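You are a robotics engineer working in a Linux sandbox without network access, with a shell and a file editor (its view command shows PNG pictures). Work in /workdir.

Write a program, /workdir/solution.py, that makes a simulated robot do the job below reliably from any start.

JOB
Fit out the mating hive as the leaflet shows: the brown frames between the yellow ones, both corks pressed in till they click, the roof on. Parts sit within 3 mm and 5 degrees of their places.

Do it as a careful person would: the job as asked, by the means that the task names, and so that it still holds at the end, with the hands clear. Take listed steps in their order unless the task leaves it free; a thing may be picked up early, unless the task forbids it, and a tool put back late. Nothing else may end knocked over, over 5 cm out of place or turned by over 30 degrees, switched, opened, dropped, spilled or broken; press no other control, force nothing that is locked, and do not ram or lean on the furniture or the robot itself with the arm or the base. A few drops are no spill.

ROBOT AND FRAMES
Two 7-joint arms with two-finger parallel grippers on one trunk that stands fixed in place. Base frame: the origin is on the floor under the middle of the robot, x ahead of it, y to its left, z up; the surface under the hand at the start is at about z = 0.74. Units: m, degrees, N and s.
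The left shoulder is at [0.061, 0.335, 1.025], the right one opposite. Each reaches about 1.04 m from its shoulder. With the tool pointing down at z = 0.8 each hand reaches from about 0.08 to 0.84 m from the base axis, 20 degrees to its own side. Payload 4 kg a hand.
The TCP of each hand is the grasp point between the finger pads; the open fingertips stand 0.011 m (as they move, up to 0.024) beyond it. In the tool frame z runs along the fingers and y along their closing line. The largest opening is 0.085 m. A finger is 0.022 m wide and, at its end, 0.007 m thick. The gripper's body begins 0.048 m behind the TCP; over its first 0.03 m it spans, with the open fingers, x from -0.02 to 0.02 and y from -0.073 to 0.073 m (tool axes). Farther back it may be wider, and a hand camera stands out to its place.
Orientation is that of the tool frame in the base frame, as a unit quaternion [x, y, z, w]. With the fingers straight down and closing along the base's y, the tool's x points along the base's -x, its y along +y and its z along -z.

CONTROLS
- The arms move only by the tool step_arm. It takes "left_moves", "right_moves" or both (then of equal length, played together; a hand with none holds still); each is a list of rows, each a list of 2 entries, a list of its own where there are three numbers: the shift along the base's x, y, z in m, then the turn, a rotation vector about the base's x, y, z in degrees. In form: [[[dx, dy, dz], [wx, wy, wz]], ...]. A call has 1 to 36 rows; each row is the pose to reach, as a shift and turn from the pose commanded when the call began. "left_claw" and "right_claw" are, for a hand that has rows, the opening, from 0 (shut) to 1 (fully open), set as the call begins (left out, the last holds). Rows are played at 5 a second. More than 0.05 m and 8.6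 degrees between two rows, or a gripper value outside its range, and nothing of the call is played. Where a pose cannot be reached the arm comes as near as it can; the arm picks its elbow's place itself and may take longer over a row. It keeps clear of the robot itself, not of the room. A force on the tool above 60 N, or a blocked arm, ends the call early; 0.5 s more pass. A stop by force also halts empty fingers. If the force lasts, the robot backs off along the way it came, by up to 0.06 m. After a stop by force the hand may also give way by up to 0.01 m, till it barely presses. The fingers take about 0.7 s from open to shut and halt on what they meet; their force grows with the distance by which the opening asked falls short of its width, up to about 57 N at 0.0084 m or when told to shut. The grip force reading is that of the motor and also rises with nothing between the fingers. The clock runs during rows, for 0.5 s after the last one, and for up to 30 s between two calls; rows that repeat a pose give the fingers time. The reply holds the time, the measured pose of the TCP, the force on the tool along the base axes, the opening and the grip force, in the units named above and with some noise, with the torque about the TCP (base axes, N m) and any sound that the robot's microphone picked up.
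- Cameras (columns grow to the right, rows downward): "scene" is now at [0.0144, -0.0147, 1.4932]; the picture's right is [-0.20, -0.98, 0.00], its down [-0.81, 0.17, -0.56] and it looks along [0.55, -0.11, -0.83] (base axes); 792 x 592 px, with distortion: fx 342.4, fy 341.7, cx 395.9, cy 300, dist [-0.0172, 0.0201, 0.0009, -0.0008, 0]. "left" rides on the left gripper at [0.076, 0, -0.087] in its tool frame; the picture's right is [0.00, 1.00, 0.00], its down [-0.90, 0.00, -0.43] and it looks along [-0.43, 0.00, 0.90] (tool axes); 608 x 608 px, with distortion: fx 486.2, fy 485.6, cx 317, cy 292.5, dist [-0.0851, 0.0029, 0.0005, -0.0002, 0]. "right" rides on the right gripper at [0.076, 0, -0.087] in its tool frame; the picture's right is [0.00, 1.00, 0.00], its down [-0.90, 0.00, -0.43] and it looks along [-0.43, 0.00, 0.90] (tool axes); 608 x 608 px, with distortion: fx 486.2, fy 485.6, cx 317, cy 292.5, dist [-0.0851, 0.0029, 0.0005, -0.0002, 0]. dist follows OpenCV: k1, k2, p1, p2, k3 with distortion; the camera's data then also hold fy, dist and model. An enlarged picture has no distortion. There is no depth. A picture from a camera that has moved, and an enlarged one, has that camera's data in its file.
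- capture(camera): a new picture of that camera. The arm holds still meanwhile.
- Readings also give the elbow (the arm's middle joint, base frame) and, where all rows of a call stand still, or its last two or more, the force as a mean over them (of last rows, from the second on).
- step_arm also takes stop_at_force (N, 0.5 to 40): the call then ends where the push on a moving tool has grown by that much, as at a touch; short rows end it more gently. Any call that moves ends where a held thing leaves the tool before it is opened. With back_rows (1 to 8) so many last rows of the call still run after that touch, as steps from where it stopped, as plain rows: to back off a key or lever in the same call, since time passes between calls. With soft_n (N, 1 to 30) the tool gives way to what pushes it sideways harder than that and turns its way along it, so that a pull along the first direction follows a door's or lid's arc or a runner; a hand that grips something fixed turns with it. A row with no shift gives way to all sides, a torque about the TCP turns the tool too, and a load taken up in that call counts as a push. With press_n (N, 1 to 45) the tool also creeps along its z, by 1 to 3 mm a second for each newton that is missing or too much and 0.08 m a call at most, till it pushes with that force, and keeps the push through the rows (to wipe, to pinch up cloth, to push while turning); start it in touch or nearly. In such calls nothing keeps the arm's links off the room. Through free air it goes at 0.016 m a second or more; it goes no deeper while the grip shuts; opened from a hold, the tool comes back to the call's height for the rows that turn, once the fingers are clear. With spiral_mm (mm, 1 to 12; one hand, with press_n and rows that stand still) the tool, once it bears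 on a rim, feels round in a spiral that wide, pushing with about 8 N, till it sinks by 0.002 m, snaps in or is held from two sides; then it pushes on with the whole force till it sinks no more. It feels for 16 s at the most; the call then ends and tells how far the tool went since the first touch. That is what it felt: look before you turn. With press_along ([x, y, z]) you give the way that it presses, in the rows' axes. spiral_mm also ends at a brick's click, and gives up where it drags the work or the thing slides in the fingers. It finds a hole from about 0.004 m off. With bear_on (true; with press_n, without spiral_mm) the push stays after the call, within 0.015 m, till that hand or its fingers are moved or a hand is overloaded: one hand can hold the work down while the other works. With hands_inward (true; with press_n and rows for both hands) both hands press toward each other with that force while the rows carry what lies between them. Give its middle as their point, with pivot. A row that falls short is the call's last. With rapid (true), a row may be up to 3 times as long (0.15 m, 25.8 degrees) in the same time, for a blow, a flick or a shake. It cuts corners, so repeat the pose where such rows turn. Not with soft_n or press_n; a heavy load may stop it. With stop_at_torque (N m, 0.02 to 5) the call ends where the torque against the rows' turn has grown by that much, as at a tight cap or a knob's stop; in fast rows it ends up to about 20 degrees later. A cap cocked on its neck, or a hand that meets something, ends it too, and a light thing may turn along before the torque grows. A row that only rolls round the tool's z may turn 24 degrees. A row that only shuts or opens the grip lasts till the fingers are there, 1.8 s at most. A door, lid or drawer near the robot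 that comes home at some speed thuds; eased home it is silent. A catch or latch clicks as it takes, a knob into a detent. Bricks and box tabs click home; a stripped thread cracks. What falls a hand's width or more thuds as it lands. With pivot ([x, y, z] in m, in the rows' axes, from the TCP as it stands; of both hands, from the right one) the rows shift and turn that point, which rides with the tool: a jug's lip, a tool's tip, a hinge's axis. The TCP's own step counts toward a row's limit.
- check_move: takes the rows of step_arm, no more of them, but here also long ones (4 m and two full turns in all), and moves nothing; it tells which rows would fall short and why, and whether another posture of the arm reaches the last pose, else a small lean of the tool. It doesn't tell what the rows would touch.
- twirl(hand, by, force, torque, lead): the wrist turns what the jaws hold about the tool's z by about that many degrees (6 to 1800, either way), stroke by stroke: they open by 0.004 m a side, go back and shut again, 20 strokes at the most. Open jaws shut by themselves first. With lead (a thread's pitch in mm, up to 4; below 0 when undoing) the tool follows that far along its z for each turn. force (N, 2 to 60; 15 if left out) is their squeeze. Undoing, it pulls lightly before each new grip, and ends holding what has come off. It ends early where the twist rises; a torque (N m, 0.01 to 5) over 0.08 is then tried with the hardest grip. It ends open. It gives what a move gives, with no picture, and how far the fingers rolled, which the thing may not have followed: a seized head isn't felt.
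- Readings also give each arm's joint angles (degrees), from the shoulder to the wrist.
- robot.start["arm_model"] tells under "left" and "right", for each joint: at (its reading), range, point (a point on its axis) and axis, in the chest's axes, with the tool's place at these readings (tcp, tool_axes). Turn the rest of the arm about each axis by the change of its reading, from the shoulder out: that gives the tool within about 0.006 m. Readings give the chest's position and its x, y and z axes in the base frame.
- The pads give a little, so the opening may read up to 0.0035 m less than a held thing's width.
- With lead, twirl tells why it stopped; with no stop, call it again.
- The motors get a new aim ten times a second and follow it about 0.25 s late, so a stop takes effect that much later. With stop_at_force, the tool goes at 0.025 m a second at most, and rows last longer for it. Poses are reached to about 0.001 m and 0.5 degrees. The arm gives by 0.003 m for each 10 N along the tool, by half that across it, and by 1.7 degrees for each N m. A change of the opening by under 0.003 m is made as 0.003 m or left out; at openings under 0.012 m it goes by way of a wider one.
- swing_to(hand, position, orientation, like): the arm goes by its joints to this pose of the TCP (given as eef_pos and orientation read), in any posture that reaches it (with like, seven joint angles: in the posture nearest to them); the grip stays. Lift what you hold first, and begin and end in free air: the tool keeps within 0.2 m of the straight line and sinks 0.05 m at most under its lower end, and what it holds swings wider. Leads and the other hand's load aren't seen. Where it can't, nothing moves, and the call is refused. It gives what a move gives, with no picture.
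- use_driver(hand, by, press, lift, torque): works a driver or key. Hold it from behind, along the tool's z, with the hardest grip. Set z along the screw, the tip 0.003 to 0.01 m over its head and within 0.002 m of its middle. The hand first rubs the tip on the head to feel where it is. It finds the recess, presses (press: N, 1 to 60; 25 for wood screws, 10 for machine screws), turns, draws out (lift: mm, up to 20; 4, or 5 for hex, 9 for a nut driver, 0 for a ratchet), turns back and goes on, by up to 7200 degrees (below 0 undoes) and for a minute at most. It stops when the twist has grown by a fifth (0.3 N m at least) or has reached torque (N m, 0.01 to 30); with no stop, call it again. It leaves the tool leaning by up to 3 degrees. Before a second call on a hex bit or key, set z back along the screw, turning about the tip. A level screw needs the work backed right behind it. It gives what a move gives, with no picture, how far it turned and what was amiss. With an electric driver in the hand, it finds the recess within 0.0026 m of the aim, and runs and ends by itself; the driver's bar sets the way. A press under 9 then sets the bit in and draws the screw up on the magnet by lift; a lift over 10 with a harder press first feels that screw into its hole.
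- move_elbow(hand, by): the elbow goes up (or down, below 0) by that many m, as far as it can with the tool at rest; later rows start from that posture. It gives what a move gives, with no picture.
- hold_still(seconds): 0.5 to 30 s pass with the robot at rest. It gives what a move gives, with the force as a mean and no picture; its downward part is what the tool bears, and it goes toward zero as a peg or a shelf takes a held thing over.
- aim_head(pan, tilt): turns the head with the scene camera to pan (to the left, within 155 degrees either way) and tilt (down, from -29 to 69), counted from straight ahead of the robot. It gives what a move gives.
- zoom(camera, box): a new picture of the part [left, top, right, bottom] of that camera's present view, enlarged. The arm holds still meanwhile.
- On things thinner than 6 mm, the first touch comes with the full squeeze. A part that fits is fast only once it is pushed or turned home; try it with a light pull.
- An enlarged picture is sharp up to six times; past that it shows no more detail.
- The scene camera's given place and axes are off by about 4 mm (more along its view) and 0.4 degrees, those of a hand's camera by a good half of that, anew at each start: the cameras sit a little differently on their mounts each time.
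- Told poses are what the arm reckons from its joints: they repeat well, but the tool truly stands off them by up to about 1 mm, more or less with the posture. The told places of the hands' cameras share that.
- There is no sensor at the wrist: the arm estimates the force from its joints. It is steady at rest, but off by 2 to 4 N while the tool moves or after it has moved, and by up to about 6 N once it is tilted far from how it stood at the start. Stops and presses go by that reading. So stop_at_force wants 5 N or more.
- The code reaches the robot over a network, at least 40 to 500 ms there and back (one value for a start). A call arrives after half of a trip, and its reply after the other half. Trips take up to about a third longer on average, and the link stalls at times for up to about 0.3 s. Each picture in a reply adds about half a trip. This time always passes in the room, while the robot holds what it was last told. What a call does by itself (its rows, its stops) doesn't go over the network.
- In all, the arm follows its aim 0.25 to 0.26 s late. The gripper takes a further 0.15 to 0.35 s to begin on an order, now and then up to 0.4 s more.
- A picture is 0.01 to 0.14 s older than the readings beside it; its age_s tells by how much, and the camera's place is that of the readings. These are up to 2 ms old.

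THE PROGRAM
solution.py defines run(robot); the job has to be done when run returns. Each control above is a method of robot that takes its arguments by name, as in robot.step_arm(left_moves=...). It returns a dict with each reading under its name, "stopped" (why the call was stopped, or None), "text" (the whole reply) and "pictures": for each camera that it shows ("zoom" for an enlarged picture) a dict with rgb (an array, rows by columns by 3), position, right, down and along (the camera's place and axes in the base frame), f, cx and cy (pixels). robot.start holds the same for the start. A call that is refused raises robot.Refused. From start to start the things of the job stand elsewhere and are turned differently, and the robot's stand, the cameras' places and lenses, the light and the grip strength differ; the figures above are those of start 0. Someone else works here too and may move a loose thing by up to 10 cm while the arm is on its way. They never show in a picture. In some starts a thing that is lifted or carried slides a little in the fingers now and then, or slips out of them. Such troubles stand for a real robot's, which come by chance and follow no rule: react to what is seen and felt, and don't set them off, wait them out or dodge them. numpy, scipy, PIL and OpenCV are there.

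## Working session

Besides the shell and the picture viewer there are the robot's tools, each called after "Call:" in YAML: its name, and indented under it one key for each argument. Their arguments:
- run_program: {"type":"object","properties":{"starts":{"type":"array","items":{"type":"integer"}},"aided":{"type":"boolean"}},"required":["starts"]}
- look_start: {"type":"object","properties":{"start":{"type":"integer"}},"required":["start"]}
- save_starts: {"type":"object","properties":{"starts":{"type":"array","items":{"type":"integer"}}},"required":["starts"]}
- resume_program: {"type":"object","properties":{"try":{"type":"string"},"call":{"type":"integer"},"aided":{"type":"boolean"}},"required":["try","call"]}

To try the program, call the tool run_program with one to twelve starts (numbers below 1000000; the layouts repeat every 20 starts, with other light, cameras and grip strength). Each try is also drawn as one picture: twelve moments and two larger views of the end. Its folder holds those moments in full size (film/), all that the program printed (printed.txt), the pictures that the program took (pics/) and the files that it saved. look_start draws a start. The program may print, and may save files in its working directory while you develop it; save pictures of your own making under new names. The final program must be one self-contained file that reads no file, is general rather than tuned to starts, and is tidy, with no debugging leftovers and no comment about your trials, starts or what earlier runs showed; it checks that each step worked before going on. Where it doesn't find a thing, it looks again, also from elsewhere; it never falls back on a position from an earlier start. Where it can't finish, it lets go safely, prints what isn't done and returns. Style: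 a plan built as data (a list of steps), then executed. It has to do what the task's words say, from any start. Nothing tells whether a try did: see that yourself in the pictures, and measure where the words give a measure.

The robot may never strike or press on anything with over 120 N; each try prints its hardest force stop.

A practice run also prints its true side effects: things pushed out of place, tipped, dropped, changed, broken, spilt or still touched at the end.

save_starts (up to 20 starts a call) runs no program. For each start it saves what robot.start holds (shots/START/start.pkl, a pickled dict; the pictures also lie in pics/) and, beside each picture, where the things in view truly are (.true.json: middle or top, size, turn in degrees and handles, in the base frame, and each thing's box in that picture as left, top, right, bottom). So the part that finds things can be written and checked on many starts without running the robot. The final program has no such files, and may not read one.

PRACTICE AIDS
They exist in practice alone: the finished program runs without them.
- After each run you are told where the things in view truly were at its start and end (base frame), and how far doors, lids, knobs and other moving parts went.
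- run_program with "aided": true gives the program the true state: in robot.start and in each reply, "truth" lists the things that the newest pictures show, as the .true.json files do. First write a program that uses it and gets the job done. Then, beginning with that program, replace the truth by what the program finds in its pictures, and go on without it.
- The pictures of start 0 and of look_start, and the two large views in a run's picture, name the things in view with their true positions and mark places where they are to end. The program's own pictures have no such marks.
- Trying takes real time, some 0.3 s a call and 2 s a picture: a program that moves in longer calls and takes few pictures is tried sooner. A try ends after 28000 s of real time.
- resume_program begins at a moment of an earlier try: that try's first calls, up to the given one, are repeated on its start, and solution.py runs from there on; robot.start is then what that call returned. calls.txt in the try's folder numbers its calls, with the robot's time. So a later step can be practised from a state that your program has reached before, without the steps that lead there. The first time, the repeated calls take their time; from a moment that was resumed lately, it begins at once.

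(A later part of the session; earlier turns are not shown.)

```bash
cd /workdir && cat src/30_vision.py src/35_search.py
```

```text
# ---------------------------------------------------------------------------------------------
# Pictures and the edges that a model should show in them
# ---------------------------------------------------------------------------------------------

class View:
    """One picture with the place of its camera."""

    def __init__(self, camera, picture, mount):
        self.camera = camera
        self.mount = mount
        axes = np.column_stack([picture[k] for k in ("right", "down", "along")])
        self.told = pose(picture["position"], Rotation.from_matrix(axes).as_matrix())
        self.nudge = np.eye(4)
        self.focal = np.array([picture["f"], picture.get("fy", picture["f"])], float)
        self.centre = np.array([picture["cx"], picture["cy"]], float)
        self.dist = np.array(picture.get("dist", np.zeros(5)), float)
        self.rgb = cv2.GaussianBlur(np.asarray(picture["rgb"], np.float32), (0, 0), 0.7)
        self.size = np.array(self.rgb.shape[1::-1])
        self.blockers = []

    @property
    def pose(self):
        return self.told @ self.mount.error @ self.nudge

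    def pixels(self, local):
        """Pixels of points that are given in the camera's frame."""
        depth = np.maximum(local[..., 2], 1e-3)
        x, y = np.clip(local[..., 0] / depth, -1.6, 1.6), np.clip(local[..., 1] / depth, -1.6, 1.6)
        k1, k2, p1, p2, k3 = self.dist
        r2 = x * x + y * y
        radial = 1 + r2 * (k1 + r2 * (k2 + r2 * k3))
        u = x * radial + 2 * p1 * x * y + p2 * (r2 + 2 * x * x)
        v = y * radial + p1 * (r2 + 2 * y * y) + 2 * p2 * x * y
        return np.stack([u, v], -1) * self.focal + self.centre

    def project(self, points):
        return self.pixels(apply(inverse(self.pose), points))

    def inside(self, pixels, margin=0):
        return np.all((pixels >= margin) & (pixels <= self.size - 1 - margin), axis=-1)

    def colours(self, pixels):
        return cv2.remap(self.rgb, pixels.astype(np.float32), None, cv2.INTER_LINEAR, borderMode=cv2.BORDER_REPLICATE)

    def tint(self, rgb):
        return tint(rgb) - self.mount.cast


@dataclass
class Mount:
    """What has been learnt about one camera: how it truly sits, and its colour cast."""
    error: np.ndarray = field(default_factory=lambda: np.eye(4))
    cast: np.ndarray = field(default_factory=lambda: np.zeros(2))


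def tint(rgb):
    """Colour without brightness: the logarithms of red and of blue over green."""
    log = np.log(rgb + 6.0)
    return np.stack([log[..., 0] - log[..., 1], log[..., 2] - log[..., 1]], -1)


def likeness(tints, paint):
    """How well tints suit a paint (given by its number), from 0 to 1."""
    dull, vivid = PAINT_TINTS[paint, 0], PAINT_TINTS[paint, 1]
    span = vivid - dull
    share = np.clip(((tints - dull) * span).sum(-1) / (span * span).sum(-1), 0, 1)
    miss = tints - dull - share[..., None] * span
    return np.exp(-0.5 * (miss * miss).sum(-1) / PAINT_SPREAD[paint] ** 2)


def cast_rays(camera, rays, bodies):
    """First hits of rays (camera frame, z = 1) on (shape, pose) pairs: depth, body, paint, normal."""
    depth = np.full(len(rays), np.inf)
    body, paint, normal = np.full(len(rays), -1), np.zeros(len(rays), int), np.zeros((len(rays), 3))
    if len(rays) == 0:
        return depth, body, paint, normal
    low, high = rays[:, :2].min(0), rays[:, :2].max(0)
    for number, (shape, T) in enumerate(bodies):
        local = inverse(camera) @ T
        middle = apply(local, shape.middle)
        if middle[2] > 1.5 * shape.radius:
            half = 2.0 * shape.radius / (middle[2] - shape.radius)
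            if np.any(middle[:2] / middle[2] + half < low) or np.any(middle[:2] / middle[2] - half > high):
                continue
        for solid in shape.solids:
            corners = apply(local, solid.corners)
            if corners[:, 2].max() < 0.005:
                continue
            pick = np.arange(len(rays))
            if corners[:, 2].min() > 0.005:
                flat = corners[:, :2] / corners[:, 2:]
                (u0, v0), (u1, v1) = flat.min(0), flat.max(0)
                pick = np.flatnonzero((rays[:, 0] >= u0) & (rays[:, 0] <= u1) & (rays[:, 1] >= v0) & (rays[:, 1] <= v1))
            if len(pick) == 0:
                continue
            normals = solid.planes[:, :3] @ local[:3, :3].T
            slope = rays[pick] @ normals.T
            slope[np.abs(slope) < 1e-12] = 1e-12
            at = (normals @ local[:3, 3] - solid.planes[:, 3]) / slope
            enter = np.where(slope < 0, at, -np.inf)
            first = enter.max(1)
            hit = (first < np.where(slope > 0, at, np.inf).min(1)) & (first > 0.005) & (first < depth[pick])
            where = pick[hit]
            depth[where], body[where], paint[where] = first[hit], number, PAINTS.index(solid.paint)
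            normal[where] = normals[enter[hit].argmax(1)]
    return depth, body, paint, normal


@dataclass
class Outline:
    """Points on the edges of a shape that a camera sees, with the paints on either side."""
    points: np.ndarray
    tangents: np.ndarray
    paints: np.ndarray
    weights: np.ndarray
    edge: np.ndarray


def outline(shape, T, camera, others, spacing, gap, keep=None):
    """Visible edge points; spacing and the gap at which both sides are probed are angles (radians)."""
    eye = apply(inverse(T), camera[:3, 3])
    start, end, first, second = shape.edges.transpose(1, 0, 2)
    toward = eye - (start + end) / 2
    facing = np.stack([(toward * first).sum(1), (toward * second).sum(1)]) > 0
    sharp = (first * second).sum(1) < 0.9
    seen_length = np.linalg.norm(np.cross(end - start, unit(toward)), axis=1) / np.linalg.norm(toward, axis=1)
    count = np.minimum(np.floor(seen_length / spacing + 0.6), 120).astype(int)
    count *= (facing[0] != facing[1]) | (facing[0] & sharp)
    edge = np.repeat(np.arange(len(count)), count)
    share = (np.arange(len(edge)) - np.repeat(np.cumsum(count) - count, count) + 0.5) / count[edge]
    points = start[edge] + share[:, None] * (end - start)[edge]
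    tangents = unit(end - start)[edge]
    to_camera = inverse(camera) @ T
    local = apply(to_camera, points)
    ok = local[:, 2] > 0.02
    if keep is not None:
        ok &= keep(local)
    edge, points, tangents, local = edge[ok], points[ok], tangents[ok], local[ok]

    across = unit(np.cross(tangents, points - eye))
    reach = np.linalg.norm(local, axis=1)
    probe = across @ to_camera[:3, :3].T * (gap * reach)[:, None]
    rays = np.stack([local - probe, local + probe, local])
    rays /= rays[..., 2:]
    depth, body, paint, normal = (a.reshape(3, len(edge), *a.shape[1:])
                                  for a in cast_rays(camera, rays.reshape(-1, 3), [(shape, T)] + list(others)))
    open_to_view = depth[2] > local[:, 2] - 0.4 * MM
    depth, body, paint, normal = np.minimum(depth[:2], 99.0), body[:2], paint[:2], normal[:2]
    flush = 0.3 * MM + 1.3 * gap * reach * ~sharp[edge]
    adjoins = (body >= 0) & (np.abs(((rays[:2] * depth[..., None] - local) * normal).sum(2)) < flush)
    visible = open_to_view & np.any(adjoins & (body == 0), axis=0) & np.all(adjoins | (depth > local[:, 2]), axis=0)
    step = ~np.all(adjoins, axis=0)
    fold = (normal[0] * normal[1]).sum(1) < 0.9
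    painted = paint[0] != paint[1]
    ok = visible & (step | fold | painted)
    weights = np.where(painted, 1.0, 0.6)

    bisector = first[edge] + second[edge]
    outward = across * np.sign((across * bisector).sum(1))[:, None]
    outward = np.where(np.all(facing[:, edge], axis=0)[:, None], unit(bisector), outward)
    inset = outward - bisector / (1 + (first * second).sum(1)[edge, None])
    points = points + inset * (shape.rounded * sharp)[edge, None]
    return Outline(points[ok], tangents[ok], paint.T[ok], weights[ok], edge[ok])


class Match:
    """The outline of one thing in one view, and the picture's edges that may belong to it."""
    CHOICES = 4

    def __init__(self, thing, view, others, reach):
        self.thing, self.view = thing, view
        camera, focal = view.pose, view.focal[0]
        line = outline(thing.shape, thing.pose, camera, list(others) + view.blockers, 7 / focal, 1.5 / focal,
                       keep=lambda local: view.inside(view.pixels(local), 4))
        self.line = line
        self.count = len(line.points)
        if self.count == 0:
            return
        local = apply(inverse(camera) @ thing.pose, line.points)
        self.scale = focal / local[:, 2]
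        self.start = view.pixels(local)
        along = unit(view.project(apply(thing.pose, line.points + line.tangents * 0.2 * MM)) - self.start)
        self.normal = np.stack([along[:, 1], -along[:, 0]], 1)
        width = int(np.clip(reach * np.median(self.scale), 4, 40)) + 3
        steps = np.arange(-width, width + 1.0)
        profile = self.start[:, None] + steps[:, None] * self.normal[:, None]
        strips = [view.colours(profile + k * along[:, None]) for k in (-3, -1.5, 0, 1.5, 3)]
        colour = np.mean(strips, axis=0)
        light = colour[:, 1:-1].mean(2) + 15
        slope = np.linalg.norm(colour[:, 2:] - colour[:, :-2], axis=2)
        crosswise = np.linalg.norm(strips[3] + strips[4] - strips[0] - strips[1], axis=2)[:, 1:-1] / 4.5
        left, mid, right = slope[:, 1:-3], slope[:, 2:-2], slope[:, 3:-1]
        strength = np.maximum(mid - crosswise[:, 2:-2], 0) / light[:, 2:-2]
        quality = strength ** 2 / (strength ** 2 + 0.09 ** 2) * (1 + 0.25 * np.minimum(strength, 1)) / 1.25
        tints = view.tint(colour)
        for side, seen in ((0, tints[:, :-6]), (1, tints[:, 6:])):
            quality = quality * (0.25 + 0.75 * likeness(seen, line.paints[:, side, None]))
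        quality[(mid < left) | (mid <= right)] = 0
        peak = steps[3:-3] + 0.5 * (right - left) / np.maximum(2 * mid - left - right, 1e-6)
        best = np.argsort(-quality, axis=1)[:, :self.CHOICES]
        self.quality = np.take_along_axis(quality, best, 1)
        self.offsets = np.where(self.quality > 0, np.take_along_axis(peak, best, 1), 0.0)

    def misses(self):
        """From each point as it now projects to each of its candidate edges, in pixels."""
        now = self.view.project(apply(self.thing.pose, self.line.points))
        return self.offsets - ((now - self.start) * self.normal).sum(1)[:, None]

    def pull(self, tolerance):
        """Each point's likeliest miss (pixels) and its weight, for a tolerance in m."""
        misses = self.misses()
        spread = np.hypot(tolerance * self.scale, 0.7)
        belief = self.quality * np.exp(-0.5 * (misses / spread[:, None]) ** 2)
        best = belief.argmax(1)[:, None]
        weight = np.take_along_axis(belief, best, 1)[:, 0] * self.line.weights
        return np.take_along_axis(misses, best, 1)[:, 0], weight, spread

    def slopes(self):
        """Change of the points' pixels along their normals with a twist of the thing and of the camera."""
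        to_camera = inverse(self.view.pose) @ self.thing.pose
        local = apply(to_camera, self.line.points)
        here = self.view.pixels(local)
        grad = np.stack([((self.view.pixels(local + 1e-5 * e) - here) * self.normal).sum(1) for e in np.eye(3)], 1) / 1e-5
        own = grad @ to_camera[:3, :3]
        return np.hstack([own, np.cross(self.line.points, own)]), -np.hstack([grad, np.cross(local, grad)])


class Unknown:
    """A pose to be estimated: an attribute of some object, with what is believed about it beforehand.

    The spreads (three in mm, three in degrees) hold in the given frame, which rides with the pose.
    """

    def __init__(self, owner, attribute, spread, frame=None, expected=None):
        self.owner, self.attribute = owner, attribute
        self.expected = self.value.copy() if expected is None else expected
        frame = np.eye(4) if frame is None else frame
        back = inverse(frame)
        carry = np.zeros((6, 6))
        carry[:3, :3] = carry[3:, 3:] = back[:3, :3]
        carry[:3, 3:] = np.cross(back[:3, 3], back[:3, :3].T).T
        self.root = carry / np.r_[np.array(spread[:3]) * MM, np.radians(spread[3:])][:, None]
        self.covariance = None

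    @property
    def value(self):
        return getattr(self.owner, self.attribute)

    def move(self, six):
        setattr(self.owner, self.attribute, self.value @ untwist(six))


def adjust(matches, unknowns, tolerance, rounds=4):
    """Move the unknown poses so that the outlines fall on the edges found (robust least squares)."""
    column = {(id(u.owner), u.attribute): 6 * i for i, u in enumerate(unknowns)}
    size = 6 * len(unknowns)
    for _ in range(rounds):
        normal, right = np.zeros((size, size)), np.zeros(size)
        for i, u in enumerate(unknowns):
            block = slice(6 * i, 6 * i + 6)
            normal[block, block] = u.root.T @ u.root
            right[block] = -normal[block, block] @ twist(inverse(u.expected) @ u.value)
        for match in matches:
            miss, weight, spread = match.pull(tolerance)
            of_thing, of_camera = match.slopes()
            rows = np.zeros((match.count, size))
            for key, slope in (((id(match.thing), "pose"), of_thing), ((id(match.view), "nudge"), of_camera),
                               ((id(match.view.mount), "error"), of_camera)):
                if key in column:
                    rows[:, column[key]:column[key] + 6] = slope
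            weight = weight / (4 * spread ** 2)
            normal += rows.T @ (rows * weight[:, None])
            right += rows.T @ (miss * weight)
        covariance = np.linalg.inv(normal)
        change = covariance @ right
        for i, u in enumerate(unknowns):
            u.move(change[6 * i:6 * i + 6])
            u.covariance = covariance[6 * i:6 * i + 6, 6 * i:6 * i + 6]


def fit(things, views, unknowns, others=(), tolerances=(2.0, 1.0, 0.5, 0.3)):
    """Fit things to views with ever smaller tolerances (mm).  Gives the last matches."""
    for tolerance in tolerances:
        matches = [Match(thing, view, [(o.shape, o.pose) for o in list(things) + list(others) if o is not thing],
                         3 * tolerance * MM) for thing in things for view in views]
        matches = [m for m in matches if m.count]
        adjust(matches, unknowns, tolerance * MM)
    return matches


def agreement(matches, tolerance=0.5):
    """The share of the expected outline that the pictures bear out, and how many points it has."""
    total = sum(m.line.weights.sum() for m in matches)
    found = sum(m.pull(tolerance * MM)[1].sum() for m in matches)
    return found / max(total, 1e-9), sum(m.count for m in matches)


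# ---------------------------------------------------------------------------------------------
# Searching the table for a shape
# ---------------------------------------------------------------------------------------------

DIRECTIONS = 8


@lru_cache(maxsize=None)
def stencil(shape, lie, bearing, slant):
    """What is seen of a shape from afar: level edge points with their directions, and spots of each paint."""
    T, far = np.reshape(lie, (4, 4)), 10.0
    camera = pose(apply(T, shape.middle)) @ turn("z", bearing) @ turn("y", slant) @ shift(z=far) @ turn("x", 180)
    line = outline(shape, T, camera, [], shape.radius / 25 / far, 0.7 * MM / far)
    tangents = line.tangents @ T[:3, :3].T
    edges = np.c_[apply(T, line.points), heading(tangents.T) + 90][np.abs(tangents[:, 2]) < 0.92]
    ticks = np.linspace(-1, 1, 70) * shape.radius / far
    rays = np.array([(u, v, 1.0) for u in ticks for v in ticks])
    depth, body, paint, _ = cast_rays(camera, rays, [(shape, T)])
    spots = np.c_[apply(camera, rays * np.minimum(depth, far)[:, None]), paint][body == 0]
    spots = [spots[spots[:, 3] == p] for p in np.unique(paint[body == 0]) if PAINT_SPREAD[p] < 1]

    def thinned(table, count, step):
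        table = table[np.linspace(0, len(table) - 1, count).astype(int)]
        rise = ((table[:, 2] - TABLE) / step).round() * step + TABLE - table[:, 2]
        table[:, :3] += rise[:, None] * camera[:3, 2] / camera[2, 2]
        return table

    step = max(4 * MM, (shape.radius / (32 * MM)).round() * 4 * MM / 2)
    return thinned(edges, 70, step), [thinned(patch, 13, 2 * step) for patch in spots if len(patch) > 25]


class Chart:
    """Views laid out on level planes over a patch of the table: edge directions and tints, cell by cell."""

    def __init__(self, views, low, high, cell):
        self.views, self.cell = views, cell
        self.xs, self.ys = (np.arange(a, b, cell) for a, b in zip(low, high))
        self.layers = {}

    def layer(self, z):
        key = round(z / MM)
        if key not in self.layers:
            grid = np.stack(np.broadcast_arrays(self.xs[:, None], self.ys[None], z), -1)
            shape = grid.shape[:2]
            tensor, tints = np.zeros(shape + (3,), np.float32), np.full(shape + (2,), 9, np.float32)
            best = np.zeros(shape)
            for view in self.views:
                pixels = view.project(grid)
                room = np.minimum(pixels, view.size - 1 - pixels).min(2) - 3
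                use = room > best
                if not use.any():
                    continue
                best[use] = room[use]
                span = self.cell * view.focal[0] / np.linalg.norm(grid[use].mean(0) - view.pose[:3, 3])
                soft = cv2.GaussianBlur(view.rgb, (0, 0), max(0.3, 0.35 * span))
                rgb = cv2.remap(soft, pixels.astype(np.float32), None, cv2.INTER_LINEAR, borderMode=cv2.BORDER_REPLICATE)
                log = np.log(rgb + 12)
                dx, dy = (cv2.Sobel(log, cv2.CV_32F, a, b, scale=0.125) for a, b in ((0, 1), (1, 0)))
                tensor[use] = np.stack([(dx * dx).sum(2), (dx * dy).sum(2), (dy * dy).sum(2)], -1)[use]
                tints[use] = view.tint(rgb)[use]
            xx, xy, yy = np.moveaxis(tensor, 2, 0)
            total = xx + yy + 0.07 ** 2
            edges = []
            for angle in np.arange(DIRECTIONS) * 2 * np.pi / DIRECTIONS:
                along = np.maximum((np.cos(angle) * (xx - yy) + 2 * np.sin(angle) * xy) / total, 0).astype(np.float32)
                edges.append(0.5 * (along + cv2.dilate(along, np.ones((3, 3), np.uint8))))
            self.layers[key] = edges, tints, {}
        return self.layers[key]

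    def paint(self, z, paint):
        _, tints, paints = self.layer(z)
        if paint not in paints:
            paints[paint] = likeness(tints, paint).astype(np.float32)
        return paints[paint]

    def search(self, shape, lie, yaws, count):
        """The poses, best first, at which the shape would explain the chart; it lies as `lie`, moved and turned."""
        eye = self.views[0].pose[:3, 3] - (self.xs.mean(), self.ys.mean(), TABLE)
        slant = 15 * round(np.degrees(np.arccos(unit(eye)[2])) / 15)
        rim = int(shape.radius / self.cell) + 2
        rows, columns = len(self.xs) - 2 * rim, len(self.ys) - 2 * rim
        if min(rows, columns) < 1:
            return []
        best, best_yaw = np.zeros((rows, columns), np.float32), np.zeros((rows, columns))
        for yaw in yaws:
            def cells(points):
                return np.clip((points[:, :2] @ turn("z", yaw)[:2, :2].T / self.cell).round().astype(int), -rim, rim) + rim

            bearing = 45 * round((heading(eye) - yaw) / 45) % 360
            edges, spots = stencil(shape, tuple(lie.ravel().round(4)), bearing, slant)
            score = np.zeros_like(best)
            for (i, j), (_, _, z, angle) in zip(cells(edges), edges):
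                direction = int(round((angle + yaw) / 180 * DIRECTIONS)) % DIRECTIONS
                score += self.layer(z)[0][direction][i:i + rows, j:j + columns]
            score /= len(edges)
            for patch in spots:
                fits = sum(self.paint(z, int(paint))[i:i + rows, j:j + columns]
                           for (i, j), (_, _, z, paint) in zip(cells(patch), patch))
                score *= 0.3 + 0.7 / len(patch) * fits
            better = score > best
            best[better], best_yaw[better] = score[better], yaw
        found = []
        clear = max(2, int(min(0.5 * shape.radius, 12 * MM) / self.cell))
        for _ in range(count):
            i, j = np.unravel_index(best.argmax(), best.shape)
            if best[i, j] < 0.15:
                break
            found.append(shift(self.xs[i + rim], self.ys[j + rim]) @ turn("z", best_yaw[i, j]) @ lie)
            best[max(0, i - clear):i + clear + 1, max(0, j - clear):j + clear + 1] = 0
        return found


def paint_agreement(thing, views, others):
    """How well the seen faces of a thing have their paints, for the paint that does worst."""
    scores = {}
    for view in views:
        corners = apply(inverse(view.pose) @ thing.pose, thing.shape.corners)
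        flat = np.clip(corners[:, :2] / np.maximum(corners[:, 2:], 0.02), -1.2, 1.2)
        us, vs = (np.linspace(a, b, 40) for a, b in zip(flat.min(0), flat.max(0)))
        rays = np.stack(np.broadcast_arrays(us[:, None], vs[None], 1.0), -1).reshape(-1, 3)
        bodies = [(t.shape, t.pose) for t in [thing] + list(others)] + view.blockers
        _, body, paint, _ = cast_rays(view.pose, rays, bodies)
        pixels = view.pixels(rays)
        tints = view.tint(view.colours(pixels[None])[0])
        seen = (body == 0) & view.inside(pixels)
        for number in np.unique(paint[seen]):
            scores.setdefault(number, []).extend(likeness(tints[seen & (paint == number)], number))
    return min([np.mean(s) for s in scores.values() if len(s) >= 12], default=0.0)
```

```bash
cd /workdir && cat src/40_arm.py src/50_world.py src/58_bench.py
```

```text
# ---------------------------------------------------------------------------------------------
# The arms
# ---------------------------------------------------------------------------------------------

UPPER_ARM, FOREARM, WRIST_TO_TCP = 0.4208, 0.3143, 0.309
FULL_GAP = 0.085
MOST_ROWS = 36
CAMERA_IN_TOOL = shift(0.076, 0, -0.087) @ turn("y", -25.5) @ turn("z", 90)


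class Trouble(Exception):
    """Something did not go as planned; the step may be tried again."""


def pointing_down(camera_side, tilt=0.0):
    """A tool pose whose camera lies toward the given heading; a tilt swings the fingers that way too."""
    return turn("z", camera_side) @ turn("x", 180) @ turn("y", tilt)


def raised(T, by):
    return shift(z=by) @ T


class Hand:
    """One arm with its gripper."""

    def __init__(self, rig, name):
        self.rig, self.name = rig, name
        self.side = 1 if name == "left" else -1
        self.shoulder = np.array(rig.reading["chest position"]) + (0.06, 0.33 * self.side, 0)
        self.home = shift(0.28, 0.55 * self.side, 1.12) @ pointing_down(20 * self.side)
        self.aim = self.pose
        self.grip = None

    def read(self, what):
        return np.array(self.rig.reading[f"{self.name}_{what}"], float)

    @property
    def pose(self):
        return pose(self.read("eef_pos"), Rotation.from_quat(self.read("orientation")).as_matrix())

    @property
    def gap(self):
        return float(self.read("finger_gap"))

    @property
    def force(self):
        return np.linalg.norm(self.read("wrist_force"))

    @property
    def holding(self):
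        """Whether the fingers stand as far apart as the part that they took is wide."""
        return self.grip is not None and self.grip.spans(self.gap)

    def bodies(self):
        """Shapes and poses of the gripper and the arm, for working out what they hide."""
        T = self.pose
        joints = [self.shoulder, self.read("elbow"), T[:3, 3] - WRIST_TO_TCP * T[:3, 2]]
        links = [(link_shape(length), pose(a, Rotation.align_vectors([b - a], [UP])[0].as_matrix()))
                 for a, b, length in zip(joints, joints[1:], (UPPER_ARM, FOREARM))]
        return [(shape, T) for shape in gripper_shapes(round(self.gap / MM))] + links

    def posture(self, T):
        """The joint angles for a tool pose with the elbow straight up, and the wrist's distance from the shoulder."""
        wrist = T[:3, 3] - WRIST_TO_TCP * T[:3, 2] - self.shoulder
        span = np.linalg.norm(wrist)
        bent = np.clip(span, 0.2, UPPER_ARM + FOREARM - 1e-4)
        around = np.arctan2(wrist[1], wrist[0])
        lean = np.arccos(wrist[2] / span) - np.arccos((UPPER_ARM ** 2 + bent ** 2 - FOREARM ** 2) / (2 * UPPER_ARM * bent))
        elbow = np.pi - np.arccos((UPPER_ARM ** 2 + FOREARM ** 2 - bent ** 2) / (2 * UPPER_ARM * FOREARM))
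        (c, s), (cf, sf) = ((np.cos(a), np.sin(a)) for a in (around, lean + elbow))
        R = np.array([[c * cf, s * cf, -sf], [-s, c, 0], [c * sf, s * sf, cf]]) @ T[:3, :3]
        joints = np.degrees([-around, lean, 0, elbow, np.arctan2(R[1, 2], R[0, 2]),
                             np.arccos(np.clip(R[2, 2], -1, 1)), np.arctan2(-R[2, 1], R[2, 0])])
        joints[::2] *= self.side
        return joints, span

    def strain(self, T):
        """How near the arm comes to its limits at a pose: zero when at ease, infinite when out of reach."""
        joints, span = self.posture(T)
        shares = np.array([(span - 0.64) / 0.078, (0.33 - span) / 0.068, (joints[5] - 100) / 13, (35 - joints[5]) / 22,
                           (abs(joints[6]) - 125) / 38, (abs(joints[4]) - 80) / 50])
        return np.inf if shares.max() > 1 else float((np.maximum(shares, 0) ** 2).sum())

    def reaches(self, T):
        joints, span = self.posture(T)
        return 0.25 < span < 0.728 and 5 < joints[5] < 118

    def line(self, start, goal, step=0.04, turn_step=8.0):
        """Poses along a straight line, turning the way round that the last joint allows."""
        def poses(count, roll):
            rotation = Rotation.from_matrix(start[:3, :3].T @ goal[:3, :3]).as_rotvec()
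            return [pose(start[:3, 3] + share * (goal - start)[:3, 3],
                         start[:3, :3] @ (Rotation.from_rotvec(share * rotation) * Rotation.from_rotvec(share * roll * UP)).as_matrix())
                    for share in np.linspace(0, 1, count + 1)]

        last_joint = [self.posture(T)[0][6] for T in poses(8, 0.0)]
        roll = self.side * np.radians(last_joint[-1] - np.unwrap(last_joint, period=360)[-1])
        trial = poses(12, roll)
        distance, angle = 12 * np.max([apart(a, b) for a, b in zip(trial, trial[1:])], axis=0)
        return poses(int(max(distance / step, angle / turn_step)) + 1, roll)[1:]

    def follow(self, poses, **options):
        """Pass through poses.  Gives the reply of the last call; a stopped call is the last.

        Rows count from the pose last commanded, so that is kept track of, and drawn toward the measured one.
        """
        for first in range(0, len(poses), MOST_ROWS):
            batch = poses[first:first + MOST_ROWS]
            rows = [[(T - self.aim)[:3, 3].tolist(),
                     Rotation.from_matrix(T[:3, :3] @ self.aim[:3, :3].T).as_rotvec(degrees=True).tolist()] for T in batch]
            reply = self.rig.call("step_arm", **{f"{self.name}_moves": rows}, **options)
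            miss = twist(inverse(batch[-1]) @ self.pose)
            if reply["stopped"]:
                self.aim = self.pose
                break
            trust = 0.0 if self.force > 7 else 1.0 if np.linalg.norm(miss[:3]) > 5 * MM else 0.2
            self.aim = batch[-1] @ untwist(trust * miss)
        return reply

    def move(self, *goals, step=0.04):
        """Go through free air along straight lines."""
        stops = [self.aim, *goals]
        reply = self.follow([T for a, b in zip(stops, stops[1:]) for T in self.line(a, b, step)])
        if not reply["stopped"] and 2 * MM < apart(self.pose, goals[-1])[0] < 0.03:
            self.aim = self.pose
            reply = self.follow(self.line(self.aim, goals[-1], step))
        distance, angle = apart(self.pose, goals[-1])
        if reply["stopped"] or distance > 8 * MM or angle > 3:
            raise Trouble(f"the {self.name} hand did not get where it should ({reply['stopped'] or 'out of reach'})")

    def feel(self, *goals, force=8.0):
        """Go along straight lines, slowly near their ends, until something pushes back.  Tells whether it did."""
        poses = []
        for start, goal in zip((self.aim,) + goals, goals):
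            line = self.line(start, goal, 1.5 * MM, 1.5)
            poses += [T for i, T in enumerate(line) if i < 8 or i >= len(line) - 6 or i % 3 == 0]
        return bool(self.follow(poses, stop_at_force=force)["stopped"])

    def lift(self, height):
        """Go straight up, gently at first."""
        gentle = raised(self.aim, min(height, 0.02))
        reply = self.follow(self.line(self.aim, gentle, 0.005) + self.line(gentle, raised(self.aim, height), 0.02))
        if reply["stopped"]:
            raise Trouble(f"the {self.name} hand was stopped on its way up ({reply['stopped']})")

    def set_gap(self, gap):
        self.follow([self.aim], **{f"{self.name}_claw": float(np.clip(gap / FULL_GAP, 0, 1))})

    def swing_home(self):
        """Go to the resting pose by the joints, which also brings the elbow back to straight up."""
        self.rig.call("swing_to", hand=self.name, position=self.home[:3, 3].tolist(),
                      orientation=Rotation.from_matrix(self.home[:3, :3]).as_quat().tolist(),
                      like=self.posture(self.home)[0].tolist())
        self.aim = self.pose


class Rig:
    """The robot: its latest readings, its hands and its cameras."""

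    def __init__(self, robot):
        self.robot = robot
        self.reading = robot.start
        self.sounds = ""
        self.hands = [Hand(self, "left"), Hand(self, "right")]
        self.mounts = {name: Mount() for name in ("scene", "left", "right")}
        self.scene = View("scene", robot.start["pictures"]["scene"], self.mounts["scene"])

    def call(self, control, **arguments):
        try:
            reply = getattr(self.robot, control)(**arguments)
        except self.robot.Refused as refusal:
            raise Trouble(f"{control} was refused: {refusal}") from None
        self.sounds += str(reply.get("heard", ""))
        if "left_eef_pos" in reply:
            self.reading = reply
        return reply

    def capture(self, camera):
        self.call("hold_still", seconds=0.5)
        return self.view(camera, self.call("capture", camera=camera)["pictures"][camera])

    def zoom(self, point, radius):
        """An enlarged scene picture that reaches `radius` above and below a point."""
        size = self.scene.size
        half = size / size[1] * radius * self.scene.focal[1] / apply(inverse(self.scene.pose), point)[2]
        half = np.clip(half, size / 12, size / 2)
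        centre = np.clip(self.scene.project(np.array(point)), half, size - half)
        box = np.r_[centre - half, centre + half].round().astype(int).tolist()
        return self.view("scene", self.call("zoom", camera="scene", box=box)["pictures"]["zoom"])

    def view(self, camera, picture):
        view = View(camera, picture, self.mounts[camera])
        for hand in self.hands:
            view.blockers += hand.bodies()
            if hand.name == camera:
                view.told[:3, 3] = apply(hand.pose, CAMERA_IN_TOOL[:3, 3])
        return view


# ---------------------------------------------------------------------------------------------
# Where things are
# ---------------------------------------------------------------------------------------------

class Thing:
    """A thing on the table, or in the care of a carrier (a hand or another thing)."""

    def __init__(self, name, kind):
        self.name, self.kind, self.shape = name, kind, kind.shape
        self.carrier = None
        self.offset = None
        self.lie = np.eye(4)
        self.lost = False

    @property
    def known(self):
        return self.offset is not None and (not isinstance(self.carrier, Thing) or self.carrier.known)

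    @property
    def pose(self):
        return self.offset if self.carrier is None else self.carrier.pose @ self.offset

    @pose.setter
    def pose(self, T):
        self.offset = T if self.carrier is None else inverse(self.carrier.pose) @ T

    @property
    def held(self):
        return isinstance(self.carrier, Hand)

    @property
    def stack(self):
        """The thing itself and those that bear it, down to the one on the table or in a hand."""
        return [self] + (self.carrier.stack if isinstance(self.carrier, Thing) else [])

    def pass_to(self, carrier):
        T = self.pose
        self.carrier = carrier
        self.pose = T

    @property
    def middle(self):
        return apply(self.pose, self.shape.middle)

    def on_table(self, spread, height=0.7):
        """The thing's pose as an unknown, given that it rests on the table."""
        flat = self.pose @ inverse(self.lie)
        expected = shift(*flat[:2, 3], TABLE) @ turn("z", heading(flat[:, 0])) @ self.lie
        yaw = np.degrees(spread * MM / self.shape.radius) if self.kind.symmetry else 0.01
        tilt = np.degrees(0.3 * MM / self.shape.radius)
        return Unknown(self, "pose", (spread, spread, height, tilt, tilt, yaw), inverse(self.lie), expected)

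    def unknown(self):
        """The thing's pose as an unknown, with the freedom that the table, the fingers or its seat leave it."""
        if self.carrier is None:
            return self.on_table(6)
        if not self.held:
            return Unknown(self, "pose", (2, 2, 2, 1.5, 1.5, 2 if self.kind.symmetry else 0.01))
        grip = self.carrier.grip
        skew = 5 if grip.swivel else 0.7
        spin = 4 if len(grip.grasp.hold.spins) > 1 else skew
        return Unknown(self, "pose", (3, 0.4, 3, skew, 4, spin), grip.grasp.pinch, self.carrier.pose @ grip.in_hand)


def evidence(thing, views, others, matches):
    """How well the views bear out that the thing is where it is taken to be, from 0 to 1."""
    share, count = agreement(matches, 1.0)
    return share * min(1.0, count / 30) * paint_agreement(thing, views, others) ** 0.5


def learn_cast(views, others):
    """The table's tint is known, so what a camera makes of it gives that camera's colour cast."""
    tints = []
    spots = np.array([(x, y, TABLE) for x in np.arange(0.3, 0.8, 0.01) for y in np.arange(-0.5, 0.5, 0.01)])
    for view in views:
        local = apply(inverse(view.pose), spots)
        local = local[view.inside(view.pixels(local)) & (local[:, 2] > 0.1)]
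        _, body, _, _ = cast_rays(view.pose, local / local[:, 2:], [(t.shape, t.pose) for t in others] + view.blockers)
        if np.any(body < 0):
            tints.extend(tint(view.colours(view.pixels(local[body < 0])[None])[0]))
    if len(tints) > 100:
        views[0].mount.cast = np.median(tints, axis=0) - TABLE_TINT


def search(thing, shape, views, others, low, high, lies):
    """Look for a thing of a shape on a patch of the table.  Gives the best evidence, with its pose and lie."""
    trial = Thing(thing.name, thing.kind)
    trial.shape = shape
    cell = float(np.clip(shape.radius / 22, 2 * MM, 5 * MM))
    chart = Chart(views, np.array(low) - shape.radius, np.array(high) + shape.radius, cell)
    first, last = thing.kind.headings or (0, thing.kind.symmetry)
    yaws = np.linspace(first, last, int(np.radians(last - first) * shape.radius / (2 * cell)) + 1, endpoint=False)

    def tried(T, lie, roughness=(1.2 * cell / MM, 0.7 * cell / MM)):
        trial.offset, trial.lie = T, lie
        near = [view for view in views if view.inside(view.project(trial.middle), -60)]
        matches = fit([trial], near, [trial.on_table(6)], others, roughness + (2, 1.2, 0.7))
        return evidence(trial, near, others, matches), trial.pose, lie

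    def free(T):
        return all(o.shape.hull_distance(apply(inverse(o.pose) @ T, shape.middle[None]))[0] > 0 for o in others)

    results = [tried(T, lie) for lie in lies for T in chart.search(shape, shift(z=TABLE) @ lie, yaws, 5) if free(T)]
    score, T, lie = best = max(results, key=lambda result: result[0], default=(0.0, None, None))
    if last - first == 360 and T is not None:
        best = max(best, tried(T @ inverse(lie) @ turn("z", 180) @ lie, lie, ()), key=lambda result: result[0])
    return best


# ---------------------------------------------------------------------------------------------
# Keeping track of the table
# ---------------------------------------------------------------------------------------------

CONVINCING, BEYOND_DOUBT = 0.33, 0.55
COARSE, FINE = (4.0, 2.0, 1.0, 0.5, 0.3), (1.5, 0.8, 0.4, 0.3)
WHOLE_TABLE = ((0.17, -0.68), (1.0, 0.7))
SURVEY = [((x, y, TABLE + 0.05), radius) for x, radius in ((0.33, 0.22), (0.72, 0.25)) for y in (0.44, 0, -0.44)]
TOUR = [(x, y, TABLE) for x in (0.69, 0.4) for y in (0.0, 0.38, -0.38)]
SCENE_NUDGE, HAND_NUDGE = (1.0, 1.0, 1.5, 0.05, 0.05, 0.05), (0.4, 0.4, 0.4, 0.04, 0.04, 0.04)
SCENE_MOUNT, HAND_MOUNT = (4, 4, 7, 0.4, 0.4, 0.4), (3, 3, 4, 0.3, 0.3, 0.3)


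def around(point, reach):
    return np.array(point[:2]) - reach, np.array(point[:2]) + reach


class Bench:
    """The things on the table, and the ways of seeing where they are."""

    def __init__(self, rig, things):
        self.rig, self.things = rig, things

    def others(self, *but):
        """The things whose places are known, without the given ones and what those bear."""
        return [thing for thing in self.things if thing.known and not set(but) & set(thing.stack)]

    def laden(self, thing):
        """The shape of a thing together with all that it bears."""
        def solids(bearer, T):
            return [solid for part in self.things if part.carrier is bearer and not part.lost
                    for solid in [s.unpainted_at(T @ part.offset) for s in part.shape.solids] + solids(part, T @ part.offset)]

        load = solids(thing, np.eye(4))
        return Shape(thing.shape.solids + load) if load else thing.shape

    def travel(self, hand, goal):
        """Take a hand and its load to a pose in free air, over everything else."""
        if np.any(np.array(apart(hand.aim, goal)) > (2 * MM, 1)):
            load = [thing for thing in self.things if thing.carrier is hand]
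            hand.move(*way(hand, goal, [(thing.shape, thing.offset) for thing in load], placed(self.others(*load))))

    def park(self, *but):
        """Get the hands out of the way, except the given ones."""
        for hand in self.rig.hands:
            if hand not in but and apart(hand.pose, hand.home)[0] > 0.02:
                self.travel(hand, hand.home)
                if hand.grip is None:
                    hand.swing_home()

    def overlook(self, point, distance, hand=None, side=0):
        """A picture of a point from above, by the given hand or else by the nearest empty one."""
        def vantage(tilt, turned):
            T = pointing_down(heading(point - hand.shoulder) + turned, tilt)
            return pose(point - apply(T @ CAMERA_IN_TOOL, (0, 0, distance))) @ T

        point = np.array(point)
        hand = hand or min(self.rig.hands, key=lambda h: (h.grip is not None, np.linalg.norm(point - h.shoulder)))
        stances = [(abs(tilt - 12) / 40 + abs(less) / 60, vantage(tilt, side * (1 - less / 90)))
                   for tilt in range(-4, 50, 8) for less in (0, 30, 60)]
        self.park(hand)
        self.travel(hand, min(stances, key=lambda stance: stance[0] + hand.strain(stance[1]))[1])
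        if hand.grip is None and hand.gap < FULL_GAP - 5 * MM:
            hand.set_gap(FULL_GAP)
        return self.rig.capture(hand.name)

    def survey(self):
        self.park()
        return [self.rig.zoom(point, radius) for point, radius in SURVEY]

    def measure(self, things, views, tolerances=FINE, more=()):
        """Fit things to views.  Gives the evidence for each."""
        for view in views:
            view.nudge = np.eye(4)
        unknowns = [thing.unknown() for thing in things] + list(more)
        unknowns += [Unknown(view, "nudge", SCENE_NUDGE if view.camera == "scene" else HAND_NUDGE) for view in views]
        rest = [thing for thing in self.others() if thing not in things]
        matches = fit(things, views, unknowns, rest, tolerances)
        return [evidence(thing, views, [t for t in rest + things if t is not thing], [m for m in matches if m.thing is thing])
                for thing in things]

    def best_fit(self, things, views, guesses):
        """Fit things from each guess (the first thing's pose, tolerances) until one is beyond doubt; keep the best."""
        start, results = [thing.offset for thing in things], []
        for T, tolerances in guesses:
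            for thing, offset in zip(things, start):
                thing.offset = offset
            things[0].pose = T
            results.append((self.measure(things, views, tolerances), [thing.offset for thing in things]))
            if min(results[-1][0]) > BEYOND_DOUBT:
                break
        scores, offsets = max(results, key=lambda result: sum(result[0]))
        for thing, offset, before, score in zip(things, offsets, start, scores):
            thing.offset = offset if score > CONVINCING else before
        return scores

    def find(self, thing, views, patch, better_than=CONVINCING):
        """Search a patch of the table for a thing.  Tells whether it is there."""
        score, T, lie = search(thing, self.laden(thing), views, self.others(thing), *patch, thing.kind.lies)
        if score > better_than:
            thing.carrier, thing.offset, thing.lie, thing.lost = None, T, lie, False
        return score > better_than

    def confirm(self, thing, views):
        """Measure a thing, and what it rests in, in fresh views; if it has been moved, search round about."""
        things = thing.stack[::-1]
        scores = self.best_fit(things, views, [(things[0].pose, FINE), (things[0].pose, COARSE)])
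        if scores[0] < BEYOND_DOUBT:
            if self.find(things[0], views[:1], around(things[0].middle, 0.13), max(CONVINCING, scores[0] + 0.08)):
                scores = self.measure(things, views)
        for doubtful, score in zip(things, scores):
            if score < CONVINCING:
                doubtful.lost = True
                raise Trouble(f"the {doubtful.name} is not where it was")

    def locate(self, things, views=None):
        """Find things anywhere on the table: with the scene camera, then with the hands' cameras."""
        def missing():
            return [thing for thing in things if thing.lost or not thing.known]

        views = views or self.survey()
        for thing in missing():
            self.find(thing, views, WHOLE_TABLE)
        for point in TOUR:
            if missing():
                view = self.overlook(point, 0.46)
                for thing in missing():
                    self.find(thing, [view], around(point, 0.28))
        if missing():
            raise Trouble(f"the {missing()[0].name} is nowhere to be seen")

    def calibrate(self, hand, hive):
        """Learn how a hand's camera truly sits, from three sides of the hive."""
        views = [self.overlook(hive.middle, 0.34, hand, side) for side in (-75, 0, 75)]
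        learn_cast(views, self.others())
        mount, results = views[0].mount, []
        for start in (hive.pose, hive.pose @ turn("z", 180)):
            hive.pose, mount.error = start, np.eye(4)
            self.measure([hive], views, (8.0, 6.0) + COARSE, [Unknown(mount, "error", HAND_MOUNT)])
            results.append((min(self.measure([hive], [view], FINE[-1:])[0] for view in views), hive.pose, mount.error))
        score, hive.pose, mount.error = max(results, key=lambda result: result[0])
        if score < CONVINCING:
            hive.lost, mount.error = True, np.eye(4)
            raise Trouble("the hive is not where it was")

    def calibrate_scene(self, hive):
        """Learn how the scene camera truly sits, now that the hands have measured the hive."""
        self.park()
        view = self.rig.zoom(hive.middle, 0.15)
        view.mount.error = np.eye(4)
        matches = fit([hive], [view], [Unknown(view.mount, "error", SCENE_MOUNT)], self.others(hive), (8.0, 6.0) + COARSE)
        if evidence(hive, [view], self.others(hive), matches) < CONVINCING or apart(np.eye(4), view.mount.error)[1] > 1.5:
            hive.lost, view.mount.error = True, np.eye(4)
            raise Trouble("the hive is not where it was")

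    def tell_apart(self, frames, views):
        """Give the frames, brown ones first, the places in the holder at which their labels are least yellow."""
        def blueness(offset):
            label = apply(frames[0].carrier.pose @ offset, [(0, y * MM, 102 * MM) for y in range(-15, 16, 5)])
            view = min(views, key=lambda v: np.abs(v.project(label[3]) / v.size - 0.5).max())
            return np.median(view.tint(view.colours(view.project(label)[None]))[0, :, 1])

        for frame, offset in zip(frames, sorted((frame.offset for frame in frames), key=blueness, reverse=True)):
            frame.offset = offset
```

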